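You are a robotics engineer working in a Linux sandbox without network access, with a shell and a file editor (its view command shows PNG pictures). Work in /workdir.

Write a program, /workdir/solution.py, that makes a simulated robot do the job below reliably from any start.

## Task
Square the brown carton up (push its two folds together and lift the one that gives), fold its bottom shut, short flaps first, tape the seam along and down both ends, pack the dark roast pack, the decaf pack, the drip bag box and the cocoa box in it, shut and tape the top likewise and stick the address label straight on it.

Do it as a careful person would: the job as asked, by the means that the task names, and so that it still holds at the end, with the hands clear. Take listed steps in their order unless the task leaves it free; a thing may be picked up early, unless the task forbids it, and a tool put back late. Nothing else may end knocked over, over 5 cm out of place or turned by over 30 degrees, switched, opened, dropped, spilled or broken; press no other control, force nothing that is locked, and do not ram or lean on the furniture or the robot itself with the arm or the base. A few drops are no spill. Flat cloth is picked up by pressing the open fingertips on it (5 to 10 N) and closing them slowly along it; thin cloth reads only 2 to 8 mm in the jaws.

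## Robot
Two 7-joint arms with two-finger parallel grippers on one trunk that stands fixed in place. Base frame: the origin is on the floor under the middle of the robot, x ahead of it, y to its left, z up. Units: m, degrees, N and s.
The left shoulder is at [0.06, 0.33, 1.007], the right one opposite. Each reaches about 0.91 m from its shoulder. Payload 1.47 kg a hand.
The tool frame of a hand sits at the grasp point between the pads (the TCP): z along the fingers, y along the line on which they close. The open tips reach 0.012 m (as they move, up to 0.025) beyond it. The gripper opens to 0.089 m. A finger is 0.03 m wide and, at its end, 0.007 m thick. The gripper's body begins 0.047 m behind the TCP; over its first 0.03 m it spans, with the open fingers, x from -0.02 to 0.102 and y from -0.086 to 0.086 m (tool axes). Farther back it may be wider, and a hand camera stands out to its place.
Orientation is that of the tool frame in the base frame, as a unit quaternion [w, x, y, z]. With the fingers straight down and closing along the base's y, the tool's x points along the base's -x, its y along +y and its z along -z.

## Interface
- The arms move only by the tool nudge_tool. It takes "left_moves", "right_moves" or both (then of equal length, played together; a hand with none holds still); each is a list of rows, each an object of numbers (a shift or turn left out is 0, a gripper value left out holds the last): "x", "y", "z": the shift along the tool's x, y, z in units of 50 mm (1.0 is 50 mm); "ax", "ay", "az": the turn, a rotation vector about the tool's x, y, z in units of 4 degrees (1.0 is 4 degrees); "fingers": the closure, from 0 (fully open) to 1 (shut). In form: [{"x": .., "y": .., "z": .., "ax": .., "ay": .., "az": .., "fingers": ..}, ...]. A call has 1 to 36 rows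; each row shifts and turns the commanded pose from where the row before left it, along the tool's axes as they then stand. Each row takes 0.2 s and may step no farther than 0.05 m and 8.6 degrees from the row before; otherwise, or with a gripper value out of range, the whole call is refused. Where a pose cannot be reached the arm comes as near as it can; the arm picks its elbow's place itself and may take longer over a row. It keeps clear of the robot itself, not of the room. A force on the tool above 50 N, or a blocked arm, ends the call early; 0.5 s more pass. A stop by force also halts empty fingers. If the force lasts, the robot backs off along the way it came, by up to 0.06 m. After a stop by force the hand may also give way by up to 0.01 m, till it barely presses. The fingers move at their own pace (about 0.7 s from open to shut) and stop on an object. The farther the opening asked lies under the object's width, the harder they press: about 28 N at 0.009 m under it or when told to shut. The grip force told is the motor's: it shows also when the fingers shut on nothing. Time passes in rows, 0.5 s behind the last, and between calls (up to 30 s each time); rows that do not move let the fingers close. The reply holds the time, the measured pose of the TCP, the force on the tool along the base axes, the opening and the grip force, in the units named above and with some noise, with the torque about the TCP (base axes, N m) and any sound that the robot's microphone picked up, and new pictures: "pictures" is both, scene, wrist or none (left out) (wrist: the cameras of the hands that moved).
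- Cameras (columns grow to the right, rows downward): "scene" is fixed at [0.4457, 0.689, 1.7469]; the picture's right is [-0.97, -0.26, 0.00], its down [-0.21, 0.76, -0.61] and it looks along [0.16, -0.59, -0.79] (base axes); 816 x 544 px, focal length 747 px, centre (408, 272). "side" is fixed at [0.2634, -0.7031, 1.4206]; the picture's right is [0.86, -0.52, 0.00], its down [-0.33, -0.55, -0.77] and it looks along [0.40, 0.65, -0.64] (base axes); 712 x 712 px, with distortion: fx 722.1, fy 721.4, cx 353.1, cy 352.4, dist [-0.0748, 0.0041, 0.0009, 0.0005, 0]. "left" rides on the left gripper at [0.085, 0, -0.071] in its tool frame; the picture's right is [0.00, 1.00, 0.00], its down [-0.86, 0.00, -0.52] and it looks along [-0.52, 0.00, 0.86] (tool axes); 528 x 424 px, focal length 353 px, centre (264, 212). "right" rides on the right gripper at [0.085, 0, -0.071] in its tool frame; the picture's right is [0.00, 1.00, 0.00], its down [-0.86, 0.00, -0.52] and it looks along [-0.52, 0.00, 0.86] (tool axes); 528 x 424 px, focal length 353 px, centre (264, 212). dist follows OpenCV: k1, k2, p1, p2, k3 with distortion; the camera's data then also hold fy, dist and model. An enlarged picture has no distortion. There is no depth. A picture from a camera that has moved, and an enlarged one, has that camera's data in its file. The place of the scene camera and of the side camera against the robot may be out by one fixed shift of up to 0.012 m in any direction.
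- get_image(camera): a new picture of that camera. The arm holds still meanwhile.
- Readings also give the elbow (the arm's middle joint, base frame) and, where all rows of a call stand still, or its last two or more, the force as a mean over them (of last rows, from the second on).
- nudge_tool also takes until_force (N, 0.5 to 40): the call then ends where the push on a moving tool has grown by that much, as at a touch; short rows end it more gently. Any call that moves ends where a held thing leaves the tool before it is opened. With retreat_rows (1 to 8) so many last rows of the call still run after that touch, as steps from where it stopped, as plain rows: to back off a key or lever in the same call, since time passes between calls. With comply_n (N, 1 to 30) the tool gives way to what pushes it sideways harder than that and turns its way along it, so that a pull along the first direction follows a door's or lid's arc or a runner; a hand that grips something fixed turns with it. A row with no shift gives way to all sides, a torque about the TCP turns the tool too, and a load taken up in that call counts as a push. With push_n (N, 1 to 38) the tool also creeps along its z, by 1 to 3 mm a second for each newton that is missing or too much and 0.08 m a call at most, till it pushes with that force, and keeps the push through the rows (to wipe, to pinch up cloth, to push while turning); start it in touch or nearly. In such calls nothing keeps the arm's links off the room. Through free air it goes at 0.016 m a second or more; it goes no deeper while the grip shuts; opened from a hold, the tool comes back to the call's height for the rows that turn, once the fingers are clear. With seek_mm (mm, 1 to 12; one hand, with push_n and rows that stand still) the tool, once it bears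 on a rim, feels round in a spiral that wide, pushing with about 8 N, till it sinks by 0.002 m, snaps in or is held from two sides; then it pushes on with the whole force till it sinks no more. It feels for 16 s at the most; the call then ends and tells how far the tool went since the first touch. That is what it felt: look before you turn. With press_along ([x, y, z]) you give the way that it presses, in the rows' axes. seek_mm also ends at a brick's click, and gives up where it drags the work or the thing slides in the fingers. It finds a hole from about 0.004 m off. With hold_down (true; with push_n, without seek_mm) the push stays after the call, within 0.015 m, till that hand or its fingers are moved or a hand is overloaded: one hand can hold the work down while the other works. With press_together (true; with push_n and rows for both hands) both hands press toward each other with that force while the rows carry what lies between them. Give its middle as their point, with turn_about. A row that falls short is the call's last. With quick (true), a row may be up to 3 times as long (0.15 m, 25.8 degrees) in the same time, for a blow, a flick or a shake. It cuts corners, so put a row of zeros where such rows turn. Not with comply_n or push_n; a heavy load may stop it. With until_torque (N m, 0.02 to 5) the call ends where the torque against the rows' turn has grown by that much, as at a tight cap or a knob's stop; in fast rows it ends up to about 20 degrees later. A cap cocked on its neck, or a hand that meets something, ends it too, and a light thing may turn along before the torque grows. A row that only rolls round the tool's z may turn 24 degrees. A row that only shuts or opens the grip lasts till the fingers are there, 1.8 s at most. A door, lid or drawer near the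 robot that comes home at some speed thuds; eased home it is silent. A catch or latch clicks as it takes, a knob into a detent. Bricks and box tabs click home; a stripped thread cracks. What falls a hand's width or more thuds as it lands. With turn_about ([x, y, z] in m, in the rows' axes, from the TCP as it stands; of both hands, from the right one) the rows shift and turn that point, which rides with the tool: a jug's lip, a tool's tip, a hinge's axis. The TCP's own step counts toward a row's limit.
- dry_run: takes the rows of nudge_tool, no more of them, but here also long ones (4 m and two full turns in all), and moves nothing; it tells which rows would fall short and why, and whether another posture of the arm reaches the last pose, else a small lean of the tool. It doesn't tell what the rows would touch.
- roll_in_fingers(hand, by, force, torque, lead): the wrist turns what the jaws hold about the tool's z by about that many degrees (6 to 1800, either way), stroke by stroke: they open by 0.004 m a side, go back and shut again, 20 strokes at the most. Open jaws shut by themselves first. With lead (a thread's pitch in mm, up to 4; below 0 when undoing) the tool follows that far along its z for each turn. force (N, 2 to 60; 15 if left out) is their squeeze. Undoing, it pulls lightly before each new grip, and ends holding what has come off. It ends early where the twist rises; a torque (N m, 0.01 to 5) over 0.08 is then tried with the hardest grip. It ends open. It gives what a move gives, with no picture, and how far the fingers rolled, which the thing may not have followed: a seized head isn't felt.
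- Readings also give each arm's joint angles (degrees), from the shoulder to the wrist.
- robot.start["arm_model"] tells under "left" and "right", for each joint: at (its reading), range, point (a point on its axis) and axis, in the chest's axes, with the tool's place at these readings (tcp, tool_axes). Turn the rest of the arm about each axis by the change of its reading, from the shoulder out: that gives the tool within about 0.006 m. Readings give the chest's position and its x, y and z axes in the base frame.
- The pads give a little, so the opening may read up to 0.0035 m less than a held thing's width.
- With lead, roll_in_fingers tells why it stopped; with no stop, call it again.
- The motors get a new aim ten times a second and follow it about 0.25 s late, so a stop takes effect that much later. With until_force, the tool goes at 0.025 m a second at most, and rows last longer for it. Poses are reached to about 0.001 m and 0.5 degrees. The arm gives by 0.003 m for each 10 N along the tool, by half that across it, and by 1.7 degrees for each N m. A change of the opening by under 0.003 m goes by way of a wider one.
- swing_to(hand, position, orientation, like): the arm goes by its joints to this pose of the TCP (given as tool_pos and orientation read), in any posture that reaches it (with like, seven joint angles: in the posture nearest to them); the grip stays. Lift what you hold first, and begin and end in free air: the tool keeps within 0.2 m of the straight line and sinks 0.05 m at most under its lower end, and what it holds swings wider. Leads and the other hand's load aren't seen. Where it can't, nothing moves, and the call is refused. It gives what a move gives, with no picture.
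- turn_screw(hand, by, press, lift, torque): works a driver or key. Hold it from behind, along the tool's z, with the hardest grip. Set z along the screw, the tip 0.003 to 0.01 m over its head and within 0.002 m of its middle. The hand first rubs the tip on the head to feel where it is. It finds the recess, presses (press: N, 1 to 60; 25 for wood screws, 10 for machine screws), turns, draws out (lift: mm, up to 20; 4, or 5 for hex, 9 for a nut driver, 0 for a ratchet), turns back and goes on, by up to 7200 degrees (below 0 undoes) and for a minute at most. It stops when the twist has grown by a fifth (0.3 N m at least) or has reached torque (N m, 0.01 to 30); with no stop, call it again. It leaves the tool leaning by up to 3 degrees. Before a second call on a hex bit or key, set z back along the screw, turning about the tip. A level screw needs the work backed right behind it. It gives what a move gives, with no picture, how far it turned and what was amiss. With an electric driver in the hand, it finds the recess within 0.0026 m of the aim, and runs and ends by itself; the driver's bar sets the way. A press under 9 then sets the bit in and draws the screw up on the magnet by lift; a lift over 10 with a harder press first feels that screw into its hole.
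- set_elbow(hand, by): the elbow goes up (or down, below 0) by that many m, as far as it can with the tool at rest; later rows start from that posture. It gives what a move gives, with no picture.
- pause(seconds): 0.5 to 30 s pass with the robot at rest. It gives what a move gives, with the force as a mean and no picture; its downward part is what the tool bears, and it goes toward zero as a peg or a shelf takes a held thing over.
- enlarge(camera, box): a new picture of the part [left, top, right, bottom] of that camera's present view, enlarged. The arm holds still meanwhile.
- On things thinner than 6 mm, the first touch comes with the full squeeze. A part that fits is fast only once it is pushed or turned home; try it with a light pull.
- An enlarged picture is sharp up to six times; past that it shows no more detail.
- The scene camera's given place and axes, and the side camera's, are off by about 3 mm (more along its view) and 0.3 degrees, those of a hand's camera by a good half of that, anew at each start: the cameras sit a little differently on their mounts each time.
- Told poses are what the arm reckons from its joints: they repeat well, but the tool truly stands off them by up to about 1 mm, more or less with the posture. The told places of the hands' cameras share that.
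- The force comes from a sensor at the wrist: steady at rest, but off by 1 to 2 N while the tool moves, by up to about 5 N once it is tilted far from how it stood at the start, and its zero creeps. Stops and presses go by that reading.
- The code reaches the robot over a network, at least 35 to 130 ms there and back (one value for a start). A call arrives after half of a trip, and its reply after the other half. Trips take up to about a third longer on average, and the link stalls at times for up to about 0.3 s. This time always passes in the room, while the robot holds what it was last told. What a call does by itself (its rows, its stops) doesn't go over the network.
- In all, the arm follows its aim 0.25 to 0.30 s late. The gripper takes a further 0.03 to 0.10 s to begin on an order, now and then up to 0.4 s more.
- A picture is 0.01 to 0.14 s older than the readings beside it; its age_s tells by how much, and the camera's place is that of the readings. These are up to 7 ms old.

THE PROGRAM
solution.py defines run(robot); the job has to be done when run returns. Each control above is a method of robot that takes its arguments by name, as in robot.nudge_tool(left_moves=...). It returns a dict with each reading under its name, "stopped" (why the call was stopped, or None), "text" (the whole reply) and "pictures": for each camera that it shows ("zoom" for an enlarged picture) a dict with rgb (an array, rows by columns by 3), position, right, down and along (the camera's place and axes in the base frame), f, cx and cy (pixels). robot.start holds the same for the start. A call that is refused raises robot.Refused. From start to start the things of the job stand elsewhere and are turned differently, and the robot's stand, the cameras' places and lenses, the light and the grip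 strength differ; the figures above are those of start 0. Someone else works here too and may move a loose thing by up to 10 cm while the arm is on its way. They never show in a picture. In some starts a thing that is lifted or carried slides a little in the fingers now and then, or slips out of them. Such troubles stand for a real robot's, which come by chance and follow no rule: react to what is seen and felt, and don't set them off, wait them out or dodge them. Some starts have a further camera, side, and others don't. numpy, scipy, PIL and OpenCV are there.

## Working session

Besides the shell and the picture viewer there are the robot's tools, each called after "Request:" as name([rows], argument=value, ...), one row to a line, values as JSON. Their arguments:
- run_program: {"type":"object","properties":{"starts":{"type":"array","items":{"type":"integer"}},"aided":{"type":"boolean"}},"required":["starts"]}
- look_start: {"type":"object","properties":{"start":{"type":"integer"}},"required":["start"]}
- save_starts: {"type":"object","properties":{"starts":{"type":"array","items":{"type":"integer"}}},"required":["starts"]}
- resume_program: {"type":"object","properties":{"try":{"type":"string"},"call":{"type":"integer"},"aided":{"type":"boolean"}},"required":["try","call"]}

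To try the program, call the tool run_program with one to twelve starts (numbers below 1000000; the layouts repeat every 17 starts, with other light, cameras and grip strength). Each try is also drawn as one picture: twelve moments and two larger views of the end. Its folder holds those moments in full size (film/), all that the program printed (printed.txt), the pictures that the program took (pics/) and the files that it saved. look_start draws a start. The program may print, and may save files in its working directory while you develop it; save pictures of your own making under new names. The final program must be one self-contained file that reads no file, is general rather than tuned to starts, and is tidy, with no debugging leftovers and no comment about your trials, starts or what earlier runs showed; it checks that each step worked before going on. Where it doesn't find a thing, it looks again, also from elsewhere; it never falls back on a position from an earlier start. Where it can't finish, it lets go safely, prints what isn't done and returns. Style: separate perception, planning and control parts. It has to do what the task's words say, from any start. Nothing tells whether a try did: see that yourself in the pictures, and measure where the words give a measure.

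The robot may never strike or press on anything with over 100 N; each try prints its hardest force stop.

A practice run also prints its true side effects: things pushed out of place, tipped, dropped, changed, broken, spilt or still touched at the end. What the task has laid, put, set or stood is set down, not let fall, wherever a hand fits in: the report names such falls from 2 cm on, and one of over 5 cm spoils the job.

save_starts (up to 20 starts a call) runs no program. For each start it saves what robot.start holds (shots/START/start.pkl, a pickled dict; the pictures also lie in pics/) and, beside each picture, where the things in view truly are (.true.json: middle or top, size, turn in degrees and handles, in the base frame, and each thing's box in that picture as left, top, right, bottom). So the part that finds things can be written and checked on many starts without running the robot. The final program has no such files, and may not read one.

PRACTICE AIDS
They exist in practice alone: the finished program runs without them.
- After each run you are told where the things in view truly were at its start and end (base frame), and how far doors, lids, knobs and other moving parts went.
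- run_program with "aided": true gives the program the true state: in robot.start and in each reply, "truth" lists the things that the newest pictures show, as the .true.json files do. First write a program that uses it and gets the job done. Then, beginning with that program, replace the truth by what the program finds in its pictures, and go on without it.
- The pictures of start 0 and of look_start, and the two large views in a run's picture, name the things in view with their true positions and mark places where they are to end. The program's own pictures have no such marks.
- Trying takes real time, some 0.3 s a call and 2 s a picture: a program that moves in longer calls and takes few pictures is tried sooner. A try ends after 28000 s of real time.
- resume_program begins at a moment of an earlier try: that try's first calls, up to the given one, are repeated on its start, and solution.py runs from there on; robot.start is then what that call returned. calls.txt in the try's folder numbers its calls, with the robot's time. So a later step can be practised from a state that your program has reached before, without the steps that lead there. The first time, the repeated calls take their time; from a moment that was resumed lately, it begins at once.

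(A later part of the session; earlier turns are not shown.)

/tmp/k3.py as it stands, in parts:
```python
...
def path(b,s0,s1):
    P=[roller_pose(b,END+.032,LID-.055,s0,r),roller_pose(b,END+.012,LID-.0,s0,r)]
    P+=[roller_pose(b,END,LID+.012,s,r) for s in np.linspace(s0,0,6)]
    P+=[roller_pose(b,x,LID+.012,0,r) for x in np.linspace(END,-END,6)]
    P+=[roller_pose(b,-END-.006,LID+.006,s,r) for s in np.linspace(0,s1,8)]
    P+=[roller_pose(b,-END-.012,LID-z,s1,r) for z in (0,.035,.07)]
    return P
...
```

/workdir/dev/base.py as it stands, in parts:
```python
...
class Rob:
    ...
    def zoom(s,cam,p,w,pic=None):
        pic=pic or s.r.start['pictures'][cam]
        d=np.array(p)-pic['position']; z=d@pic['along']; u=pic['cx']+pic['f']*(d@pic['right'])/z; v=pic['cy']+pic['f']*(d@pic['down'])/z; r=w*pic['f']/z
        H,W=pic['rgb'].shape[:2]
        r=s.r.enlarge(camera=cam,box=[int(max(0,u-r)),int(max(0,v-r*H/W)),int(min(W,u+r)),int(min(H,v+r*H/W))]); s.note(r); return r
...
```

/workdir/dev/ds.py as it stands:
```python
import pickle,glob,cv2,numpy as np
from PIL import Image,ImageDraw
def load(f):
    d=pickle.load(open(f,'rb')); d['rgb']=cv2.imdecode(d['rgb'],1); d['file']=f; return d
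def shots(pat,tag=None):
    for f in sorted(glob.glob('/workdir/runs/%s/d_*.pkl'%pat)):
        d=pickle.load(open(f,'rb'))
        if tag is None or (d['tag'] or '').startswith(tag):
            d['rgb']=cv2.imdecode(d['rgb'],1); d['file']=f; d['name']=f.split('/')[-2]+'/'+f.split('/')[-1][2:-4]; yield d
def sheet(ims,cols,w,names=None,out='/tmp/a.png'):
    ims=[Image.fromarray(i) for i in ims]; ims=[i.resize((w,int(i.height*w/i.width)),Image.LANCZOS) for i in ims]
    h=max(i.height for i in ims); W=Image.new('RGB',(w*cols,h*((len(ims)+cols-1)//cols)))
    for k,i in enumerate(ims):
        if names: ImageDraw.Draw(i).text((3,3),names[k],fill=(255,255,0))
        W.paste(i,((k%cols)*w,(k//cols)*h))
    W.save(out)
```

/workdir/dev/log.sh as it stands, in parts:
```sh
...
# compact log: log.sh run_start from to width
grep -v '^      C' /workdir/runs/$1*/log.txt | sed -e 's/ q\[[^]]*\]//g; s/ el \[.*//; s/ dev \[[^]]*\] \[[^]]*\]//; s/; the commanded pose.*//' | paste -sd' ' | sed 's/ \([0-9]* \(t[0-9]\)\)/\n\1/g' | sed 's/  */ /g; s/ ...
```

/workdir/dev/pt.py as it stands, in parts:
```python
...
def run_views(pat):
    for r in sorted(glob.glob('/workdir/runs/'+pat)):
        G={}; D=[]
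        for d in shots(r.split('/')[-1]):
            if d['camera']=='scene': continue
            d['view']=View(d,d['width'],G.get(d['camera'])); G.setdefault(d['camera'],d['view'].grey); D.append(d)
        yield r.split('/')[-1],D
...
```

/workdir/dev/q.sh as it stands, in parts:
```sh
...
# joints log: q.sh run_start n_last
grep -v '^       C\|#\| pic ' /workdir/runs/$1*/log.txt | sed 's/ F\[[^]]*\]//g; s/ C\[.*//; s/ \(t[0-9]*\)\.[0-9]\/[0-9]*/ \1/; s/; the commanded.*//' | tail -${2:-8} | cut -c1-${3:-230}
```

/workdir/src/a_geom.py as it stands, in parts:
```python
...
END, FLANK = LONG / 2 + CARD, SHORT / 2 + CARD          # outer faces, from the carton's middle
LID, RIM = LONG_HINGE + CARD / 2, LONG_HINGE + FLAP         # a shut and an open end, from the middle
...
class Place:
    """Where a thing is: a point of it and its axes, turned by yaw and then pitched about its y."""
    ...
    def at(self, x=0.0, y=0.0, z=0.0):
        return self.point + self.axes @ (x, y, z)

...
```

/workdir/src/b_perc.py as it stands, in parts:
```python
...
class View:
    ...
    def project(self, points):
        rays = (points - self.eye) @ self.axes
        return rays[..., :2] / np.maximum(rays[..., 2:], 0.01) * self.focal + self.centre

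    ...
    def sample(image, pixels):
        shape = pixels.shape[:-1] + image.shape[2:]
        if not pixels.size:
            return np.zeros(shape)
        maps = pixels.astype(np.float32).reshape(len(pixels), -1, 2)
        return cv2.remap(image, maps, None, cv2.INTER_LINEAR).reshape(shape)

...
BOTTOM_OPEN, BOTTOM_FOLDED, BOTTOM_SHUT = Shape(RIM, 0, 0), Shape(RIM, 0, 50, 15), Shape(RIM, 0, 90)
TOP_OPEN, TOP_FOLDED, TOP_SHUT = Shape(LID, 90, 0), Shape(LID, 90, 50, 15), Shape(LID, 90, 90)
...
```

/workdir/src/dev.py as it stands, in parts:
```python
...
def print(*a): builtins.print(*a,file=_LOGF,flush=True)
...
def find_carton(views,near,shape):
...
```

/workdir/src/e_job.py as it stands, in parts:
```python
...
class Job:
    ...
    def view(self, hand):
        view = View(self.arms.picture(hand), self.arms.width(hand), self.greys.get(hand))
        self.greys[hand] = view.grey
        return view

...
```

```bash
cd /workdir; cat > /tmp/t4.py <<'E'
import sys; sys.path.insert(0,'/workdir/dev')
from ds import *
D=[d for d in shots('063_start20') if d['tag'].startswith(('carton BOTTOM_SHUT','carton TOP_SHUT','taping','sticking','carton TOP_FOLDED','carton BOTTOM_FOLDED'))]
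D=[d for i,d in enumerate(D)]
print([d['name'][12:]+' '+d['tag'] for d in D])
keep=[0,1,3,4,5,6,9,10,12,13,14,15,18,19,20]
sheet([D[i]['rgb'] for i in keep],4,400,[D[i]['name'][12:]+' '+D[i]['tag'] for i in keep])
E
python3 /tmp/t4.py; for s in 20 25; do grep -h 'fit err\|squeeze\|early\|snap' runs/063_start$s/log.txt | sed 's/ dev .*//; s/ [lr]\[.*!!//' | cut -c1-110 | tr -s ' ' | paste -sd'|' ; done
```

```text
['094_left carton BOTTOM_FOLDED', '095_right carton BOTTOM_FOLDED', '100_right taping its bottom', '157_left carton BOTTOM_SHUT', '158_right carton BOTTOM_SHUT', '160_left taping its bottom', '161_right taping its bottom', '165_left carton BOTTOM_SHUT', '166_right carton BOTTOM_SHUT', '337_left carton TOP_FOLDED', '338_right carton TOP_FOLDED', '343_right taping its top', '399_left carton TOP_SHUT', '400_right carton TOP_SHUT', '402_left taping its top', '403_right taping its top', '406_left carton TOP_SHUT', '407_right carton TOP_SHUT', '410_left sticking the label on', '419_left sticking the label on', '441_left carton TOP_SHUT', '442_right carton TOP_SHUT']
 # squeeze 20.5| # squeeze 16.2| fit err TUBE [-0.0 1.1 2.7] -0.2 skew 7.7/7.6 [2 -0 1 -1] sup 0.94| fit err BOTTOM_OPEN [-0.7 1.6 0.0] 1.2 skew -6.4/-5.5 [2 -2 1 -1] sup 0.96| fit err BOTTOM_FOLDED [-1.1 -1.2 0.0] -0.2 skew -2.3/-1.7 [49 53 47 81] sup 0.78| # early 0.1|143 t290.1/494 snap| fit err BOTTOM_SHUT [-0.1 -1.0 0.0] 1.1 skew -2.5/-1.8 [87 88 90 90] sup 0.89| fit err BOTTOM_SHUT [-0.3 -0.8 0.0] 1.4 skew -2.5/-1.8 [87 88 90 90] sup 0.88| fit err TOP_OPEN [0.2 1.6 0.0] 1.2 skew 0.7/-1.8 [3 -2 1 -1] sup 0.94| fit err TOP_OPEN [-0.4 1.5 0.0] 1.2 skew 0.7/-1.8 [3 -2 1 1] sup 0.94| fit err TOP_OPEN [-0.2 1.2 0.0] 1.1 skew 0.8/-1.8 [3 -2 1 1] sup 0.93| fit err TOP_OPEN [0.5 1.1 0.0] 1.1 skew 0.7/-1.8 [3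 -2 1 1] sup 0.95| fit err TOP_OPEN [1.0 1.8 0.0] 1.2 skew 0.8/-1.8 [3 -3 1 0] sup 0.94| fit err TOP_FOLDED [-1.9 -0.2 0.0] 0.6 skew 2.9/-1.8 [51 53 84 83] sup 0.89| # early 1.4|386 t726.0/1205 snap| fit err TOP_SHUT [0.3 -0.5 0.0] 0.7 skew 1.7/-1.8 [90 91 90 90] sup 0.89| fit err TOP_SHUT [-0.5 -0.7 0.0] 0.5 skew 3.2/-1.8 [90 37 90 90] sup 0.92| fit err TOP_SHUT [-1.5 -0.3 0.0] -0.2 skew 2.5/-1.8 [91 61 90 90] sup 0.73
 # squeeze 21.1| # squeeze 16.7| fit err TUBE [-0.0 -1.1 4.4] 0.0 skew 8.1/7.6 [4 -0 0 3] sup 0.91| fit err BOTTOM_OPEN [0.5 -0.7 0.0] 1.1 skew -7.6/-6.6 [3 -2 1 -1] sup 0.95| fit err BOTTOM_FOLDED [-0.6 -5.1 0.0] -0.7 skew -0.9/-1.5 [47 53 80 78] sup 0.72| # early 3.6|143 t287.1/501 snap| fit err BOTTOM_SHUT [0.1 -3.5 0.0] 1.1 skew -2.9/-1.6 [89 76 90 90] sup 0.81| fit err BOTTOM_SHUT [-0.0 -3.0 0.0] 1.5 skew -3.3/-1.6 [90 76 90 90] sup 0.78| fit err TOP_OPEN [0.3 -0.0 0.0] 1.2 skew -0.4/-1.6 [4 -3 2 0] sup 0.93| fit err TOP_OPEN [0.8 -0.4 0.0] 1.2 skew -0.5/-1.6 [4 -3 2 0] sup 0.93| fit err TOP_OPEN [0.7 -0.8 0.0] 1.2 skew -0.3/-1.6 [4 -3 2 0] sup 0.95| fit err TOP_OPEN [0.7 -1.2 0.0] 1.0 skew 0.0/-1.6 [4 -3 2 1] sup 0.94| fit err TOP_OPEN [1.0 -0.8 0.0] 1.0 skew -0.2/-1.6 [4 -3 2 0] sup 0.93| fit err TOP_FOLDED [1.0 -5.0 0.0] -0.5 skew 1.9/-1.6 [50 53 83 80] sup 0.83| # early 3.4|360 t686.1/1175 snap, rip, snap| fit err TOP_SHUT [0.2 -4.5 0.0] 0.2 skew 1.7/-1.6 [90 25 90 90] sup 0.83| fit err TOP_SHUT [0.5 -4.6 0.0] 0.1 skew 1.7/-1.6 [90 34 90 90] sup 0.85| fit err TOP_SHUT [-1.3 -4.6 0.0] 0.3 skew 2.9/-1.6 [90 91 90 90] sup 0.80
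```

View /tmp/a.png

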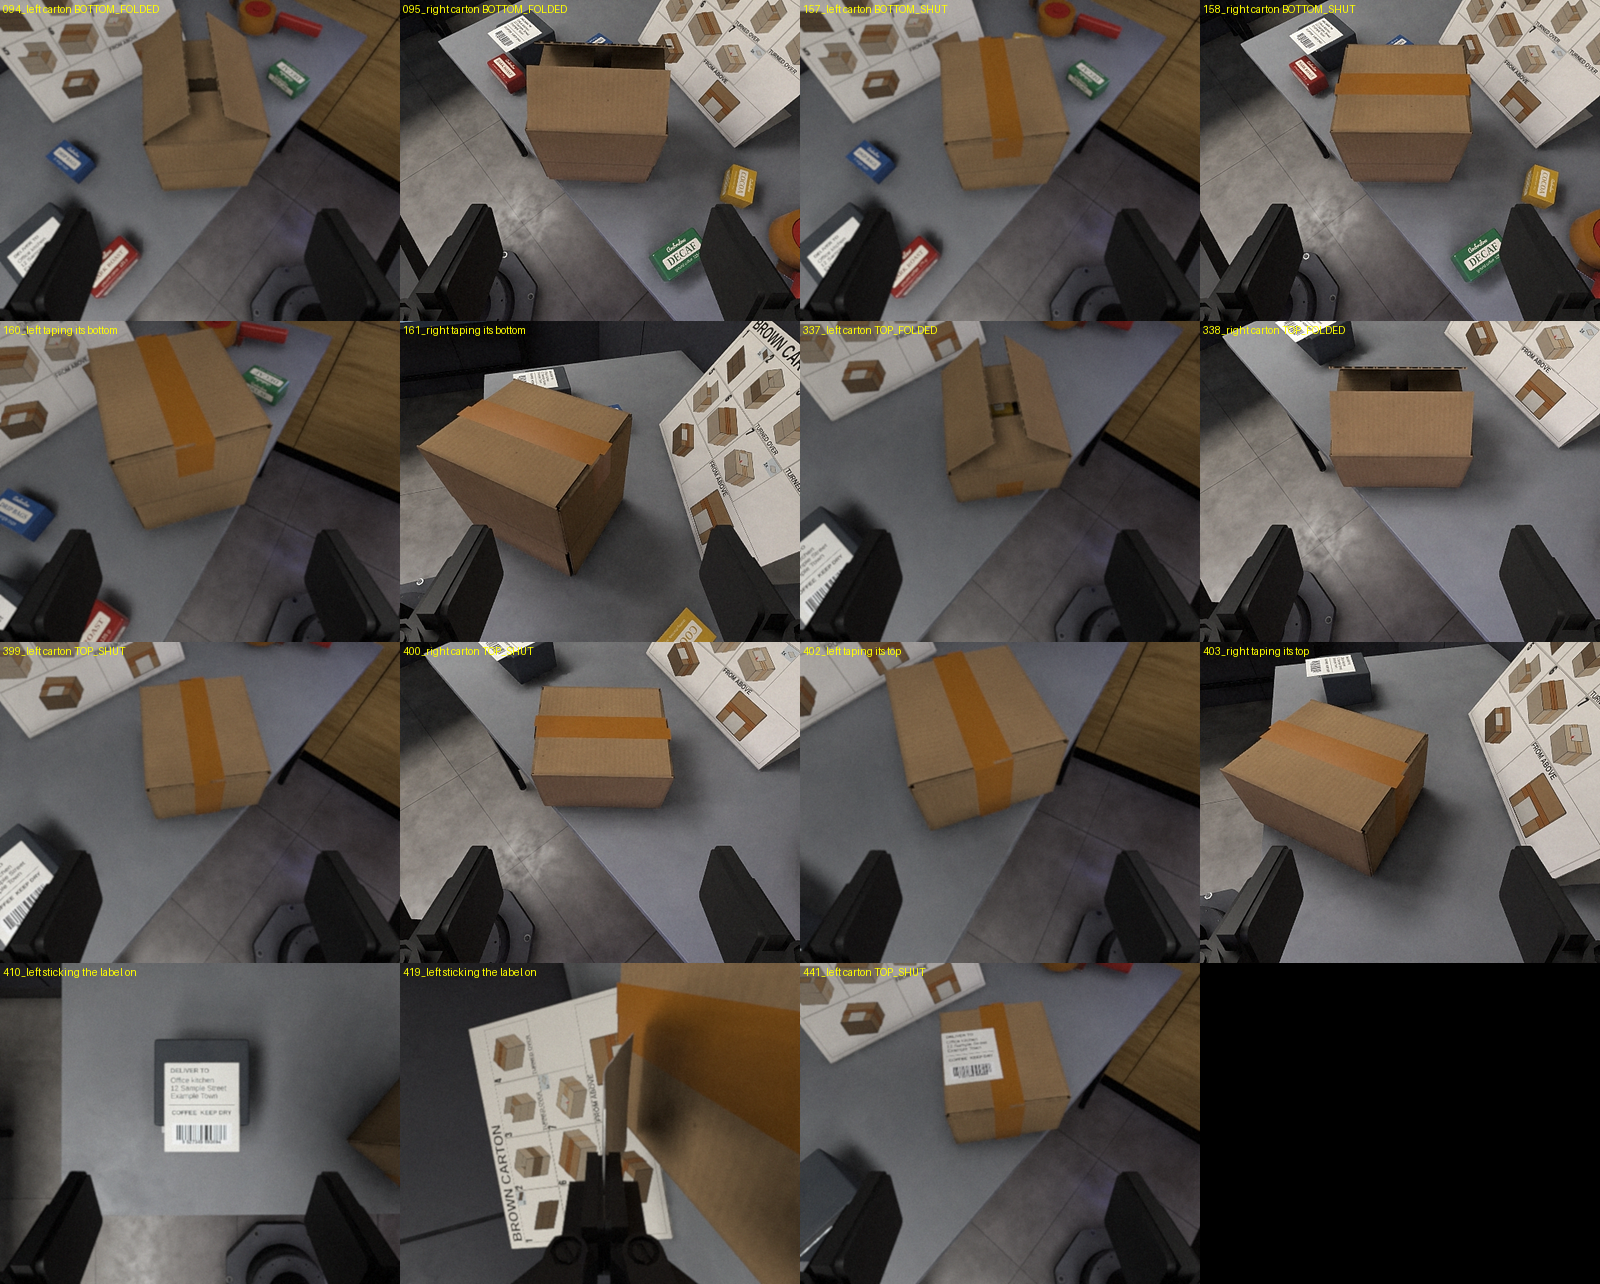

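```bash
cd /workdir; ls v | head -80 | paste -sd' '; ls runs/00[1-3]*/pics | head -40 | paste -sd' '
```

```text
a.png g0.png g1.png g2.png g3.png g4.png g5.png sc0.png sc1.png sc2.png
runs/002_start0/pics: 000_left.json 000_left.png 000_right.json 000_right.png 000_scene.json 000_scene.png 000_side.json 000_side.png 001_right.json 001_right.png 002_right.json 002_right.png 003_zoom.json 003_zoom.png 004_right.json 004_right.png 006_right.json 006_right.png  runs/003_start0/pics: 000_left.json 000_left.png 000_right.json 000_right.png 000_scene.json 000_scene.png 000_side.json 000_side.png 001_zoom.json 001_zoom.png 004_right.json 004_right.png 005_zoom.json 005_zoom.png 008_right.json 008_right.png 009_zoom.json 009_zoom.png 010_zoom.json
```

```bash
cd /workdir; python3 - <<'E'
import glob
from PIL import Image,ImageDraw
fs=sorted(glob.glob('runs/00[1-4]*/pics/*zoom.png'))
print(fs)
ims=[Image.open(f).convert('RGB') for f in fs[:9]]
W=Image.new('RGB',(1590,1280))
for k,i in enumerate(ims):
    i.thumbnail((530,425)); ImageDraw.Draw(i).text((3,3),fs[k][5:],fill=(255,0,0)); W.paste(i,((k%3)*530,(k//3)*426))
W.save('/tmp/a.png')
E
```

```text
['runs/002_start0/pics/003_zoom.png', 'runs/003_start0/pics/001_zoom.png', 'runs/003_start0/pics/005_zoom.png', 'runs/003_start0/pics/009_zoom.png', 'runs/003_start0/pics/010_zoom.png']
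```

View /tmp/a.png

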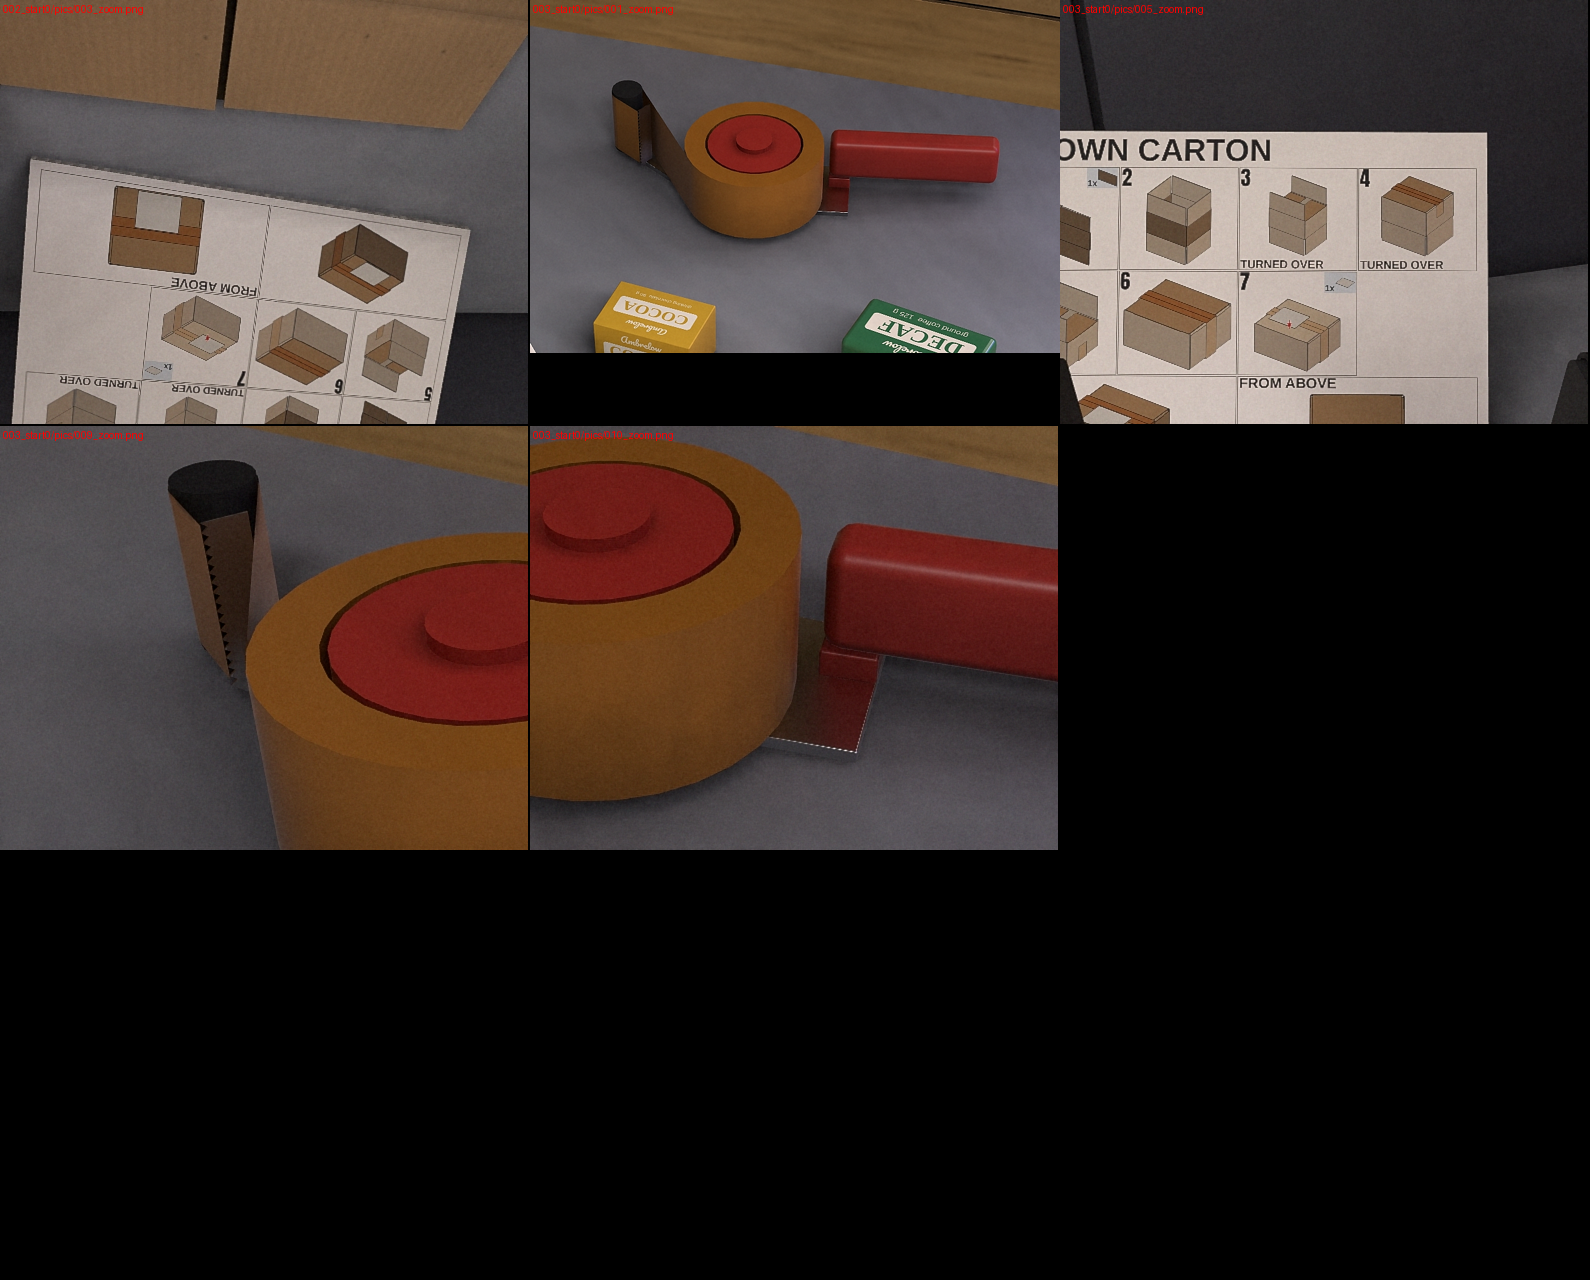

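```bash
cd /workdir; for r in 063_start25 063_start20; do echo == $r; grep -v '^       C' runs/$r/log.txt | sed -e 's/ q\[[^]]*\]//g; s/ el \[.*//; s/; the commanded pose.*//; s/\.[0-9]\/[0-9]*//' | paste -sd' ' | sed 's/ \([0-9]* \(t[0-9]\)\)/\n\1/g' | tr -s ' '| grep -B5 -A1 snap | cut -c1-200; done; cat > /tmp/t4.py <<'E'
exec(open('/workdir/dev/pt.py').read())
def rectify(view,o,a,b,ra,rb,res=0.0005):
    A,B=np.meshgrid(np.arange(*ra,res),np.arange(*rb,res)); P=o+A[...,None]*a+B[...,None]*b
    return view.sample(view.rgb,view.project(P))
ims=[];nm=[]
for r,D in run_views('06[23]_*'):
    for i,d in enumerate(D):
        if d['tag'].startswith('taping') and D[i-1]['tag'].endswith('SHUT'):
            shape=globals()[D[i-1]['tag'].split()[1]]
            c=d['T']['brown carton']; g=Place((0.615,-0.045,0),-42); box=find_carton([D[i-2]['view'],D[i-1]['view']],g,shape)
            for v,e in((d['view'],-1),(D[i+1]['view'],1)):
                im=rectify(v,box.at(e*END,0,LID),box.y,-Z,(-0.06,0.06),(-0.01,0.125))
                im=np.clip(im*110,0,255).astype(np.uint8)
                for k in range(0,130,10): cv2.line(im,(0,20+2*k),(8 if k%50 else 20,20+2*k),(255,255,255),1)
                ims.append(im); nm.append(r[-2:]+D[i-1]['tag'][7:10]+(' near' if e<0 else ' far'))
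sheet(ims,8,200,nm)
E
python3 /tmp/t4.py
```

```text
== 063_start25
138 t280 r[430 133 1073] F[1.1 2.3 -1.6] w22 # push 1.7 drag 0.0 depth 7.0 dev [1.6 2.2 -0.3] [0.2 -0.1 0.4] tq [-0.37 0.05 0.54]
139 t281 r[421 142 1053] F[-0.2 4.0 -1.6] w22 !! rip # push 3.8 drag 0.0 depth 8.5 dev [-0.5 2.9 -0.1] [-0.1 -0.2 0.4] tq [-0.34 0.02 0.73]
140 t282 r[409 154 1020] F[-1.2 4.2 -1.3] w22 !! rip # push 4.7 drag 0.3 depth 9.2 dev [-1.6 3.1 -0.1] [0.1 -0.4 0.5] tq [-0.40 0.09 0.70]
141 t283 r[410 153 1006] F[-1.6 4.6 -1.3] w22 # push 5.2 drag 0.3 depth 9.4 dev [-1.6 3.5 0.1] [-0.0 -0.4 0.5] tq [-0.40 0.06 0.75]
142 t284 r[409 153 991] F[-1.7 5.0 -0.9] w22 !! rip # push 5.6 drag 0.7 depth 9.3 dev [-1.7 3.6 -0.3] [-0.0 -0.4 0.5] tq [-0.40 -0.01 0.73]
143 t287 r[464 98 1071] F[0.3 3.1 -0.7] w22 !! snap
144 t288 r[491 73 1189] F[2.2 0.9 -1.6] w22 
--
355 t679 r[418 123 977] F[0.6 1.8 -1.1] w23 # push 2.5 drag -0.1 depth 6.6 dev [2.7 4.6 0.7] [-0.2 -0.1 -0.2] tq [-0.59 0.14 0.67]
356 t680 r[408 130 958] F[-1.3 3.1 -0.7] w23 !! rip # push 4.8 drag 0.3 depth 7.2 dev [1.1 4.7 -0.1] [-0.3 -0.1 0.5] tq [-0.56 0.04 0.83]
357 t681 r[395 142 925] F[-1.7 3.9 -1.0] w23 # push 5.7 drag 0.0 depth 7.0 dev [-0.8 4.5 -0.3] [-0.0 -0.1 0.2] tq [-0.47 -0.10 0.76]
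358 t682 r[394 142 910] F[-2.0 3.7 -0.8] w23 !! rip # push 5.7 drag 0.2 depth 6.8 dev [-0.4 5.2 -0.6] [-0.2 -0.2 0.2] tq [-0.55 -0.01 0.78]
359 t683 r[394 142 896] F[-1.6 3.5 -0.6] w23 # push 5.3 drag 0.4 depth 7.0 dev [-0.7 4.6 -0.7] [-0.2 -0.3 -0.1] tq [-0.54 -0.04 0.73]
360 t686 r[454 91 977] F[0.6 2.7 -1.2] w23 !! snap, rip, snap
361 t688 r[482 66 1094] F[2.8 0.2 -1.2] w22 
== 063_start20
138 t283 r[428 127 1071] F[-1.6 2.9 -3.9] w22 # push 2.8 drag 0.0 depth 6.3 dev [2.0 2.0 -0.7] [0.2 0.2 0.2] tq [0.02 0.09 0.63]
139 t285 r[419 135 1051] F[-2.7 3.3 -3.7] w22 !! rip # push 3.9 drag 0.2 depth 7.7 dev [1.3 2.5 -1.1] [0.1 -0.1 0.4] tq [0.02 0.10 0.67]
140 t286 r[407 147 1019] F[-2.9 3.7 -4.2] w22 !! rip # push 4.3 drag -0.3 depth 8.8 dev [-0.4 2.7 -0.6] [-0.2 -0.2 0.4] tq [0.03 0.07 0.68]
141 t287 r[408 146 1005] F[-3.6 4.8 -3.6] w22 # push 5.6 drag 0.3 depth 8.7 dev [-0.5 2.9 -1.1] [-0.1 -0.3 0.5] tq [0.01 0.14 0.68]
142 t288 r[408 146 990] F[-2.7 4.1 -3.5] w22 !! rip # push 4.4 drag 0.4 depth 9.6 dev [-0.3 2.9 -0.9] [-0.2 -0.4 0.4] tq [0.01 0.06 0.61]
143 t290 r[464 94 1068] F[-2.3 3.0 -4.6] w22 !! snap
144 t291 r[490 70 1185] F[0.7 1.0 -4.3] w22 
--
381 t719 r[417 127 979] F[-0.5 2.2 -4.7] w22 # push 0.5 drag 0.2 depth 7.0 dev [0.8 2.0 -0.3] [0.1 0.0 -0.1] tq [0.13 0.10 0.35]
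382 t720 r[408 135 960] F[-2.5 3.8 -4.1] w22 # push 3.1 drag 0.8 depth 9.1 dev [-1.1 1.4 -0.3] [0.1 -0.0 0.3] tq [0.06 0.14 0.62]
383 t722 r[395 146 927] F[-4.0 4.6 -4.3] w22 !! rip # push 4.7 drag 0.6 depth 9.8 dev [-2.2 1.9 -0.7] [-0.1 -0.4 0.3] tq [0.08 0.14 0.64]
384 t723 r[396 146 913] F[-4.2 4.9 -3.9] w22 !! rip # push 5.1 drag 1.0 depth 10.1 dev [-2.7 2.3 -0.6] [-0.0 -0.5 0.3] tq [0.06 0.08 0.66]
385 t724 r[396 145 898] F[-4.3 5.2 -4.1] w22 !! rip # push 5.4 drag 0.8 depth 10.3 dev [-2.5 2.5 -1.0] [-0.1 -0.5 0.4] tq [0.07 0.06 0.70]
386 t726 r[453 95 976] F[-2.5 3.9 -5.7] w22 !! snap
387 t727 r[480 71 1094] F[-0.3 1.6 -4.9] w22 
```

View /tmp/a.png

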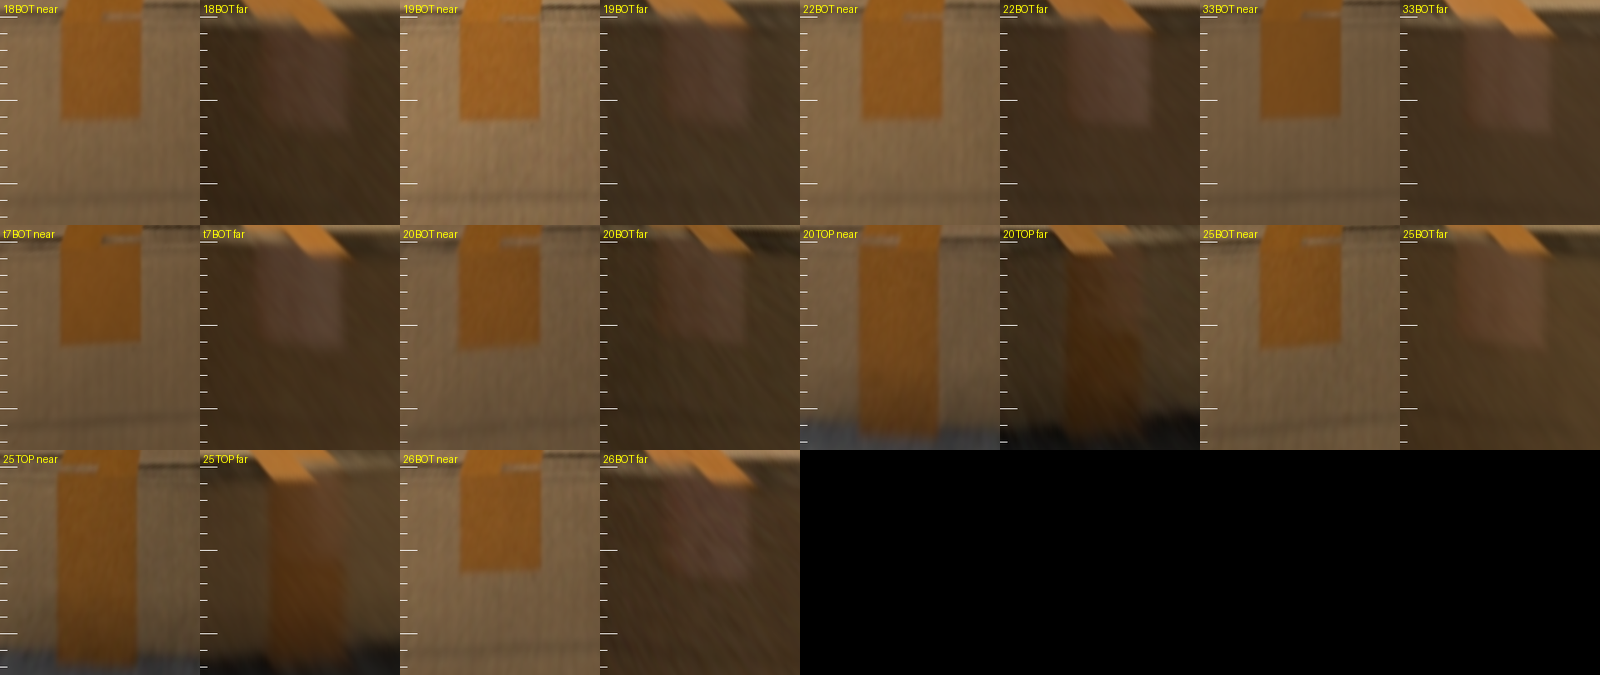

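```bash
cd /workdir; grep -l 'left the tool\|slipped' runs/*/printed.txt runs/*/log.txt | paste -sd' '; grep -h -B4 -A3 -i 'slipped' runs/04[6-9]*/printed.txt runs/05*/printed.txt | sed 's/ q\[[^]]*\]//g' | cut -c1-200 | head -60; grep -c slid runs/06[23]*/log.txt | paste -sd' '
```

```text
runs/025_start7/printed.txt runs/035_start7/printed.txt runs/036_start7/printed.txt runs/044_start7/printed.txt runs/045_start7/printed.txt runs/049_start7/printed.txt runs/050_start7/printed.txt runs/053_start7/printed.txt runs/055_start7/printed.txt runs/062_start18/log.txt runs/062_start19/log.txt runs/062_start22/log.txt runs/062_start33/log.txt runs/062_start7/log.txt runs/063_start20/log.txt runs/063_start25/log.txt runs/063_start26/log.txt runs/063_start27/log.txt
3 t537.9/7  
4 t539.9/9 r[637 -453 776] F[0.4 0.2 -0.1] w55 
5 t541.1/11 r[637 -452 775] F[0.4 0.1 -0.1] w22 
6 t543.5/15 r[603 -451 923] F[0.7 0.2 2.0] w0 !! stopped in row 10 (right hand): the held thing left the tool; the commanded pose is now the measured one
TROUBLE a thing has slipped out of the fingers
7 pic scene C[677 34 797] y-42 t90 kt=53 ft=49 lt=89 rt=89 rw=88
runs/062_start18/log.txt:1 runs/062_start19/log.txt:2 runs/062_start22/log.txt:1 runs/062_start26/log.txt:2 runs/062_start33/log.txt:2 runs/062_start7/log.txt:1 runs/063_start20/log.txt:5 runs/063_start21/log.txt:2 runs/063_start23/log.txt:2 runs/063_start25/log.txt:2 runs/063_start26/log.txt:2 runs/063_start27/log.txt:2
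```

```bash
cd /workdir; cat > /tmp/t4.py <<'E'
import sys; sys.path.insert(0,'/workdir/dev')
from ds import *
D=[d for d in shots('063_start20') if d['tag'].startswith(('packing','carton TOP_OPEN'))]
D=[d for d in D if d['tag'].startswith('packing')]+D[-2:]+D[5:7]
sheet([d['rgb'] for d in D[:16]],4,400,[d['name'][12:]+' '+d['tag'] for d in D])
E
python3 /tmp/t4.py
```

```text
(no output)
```

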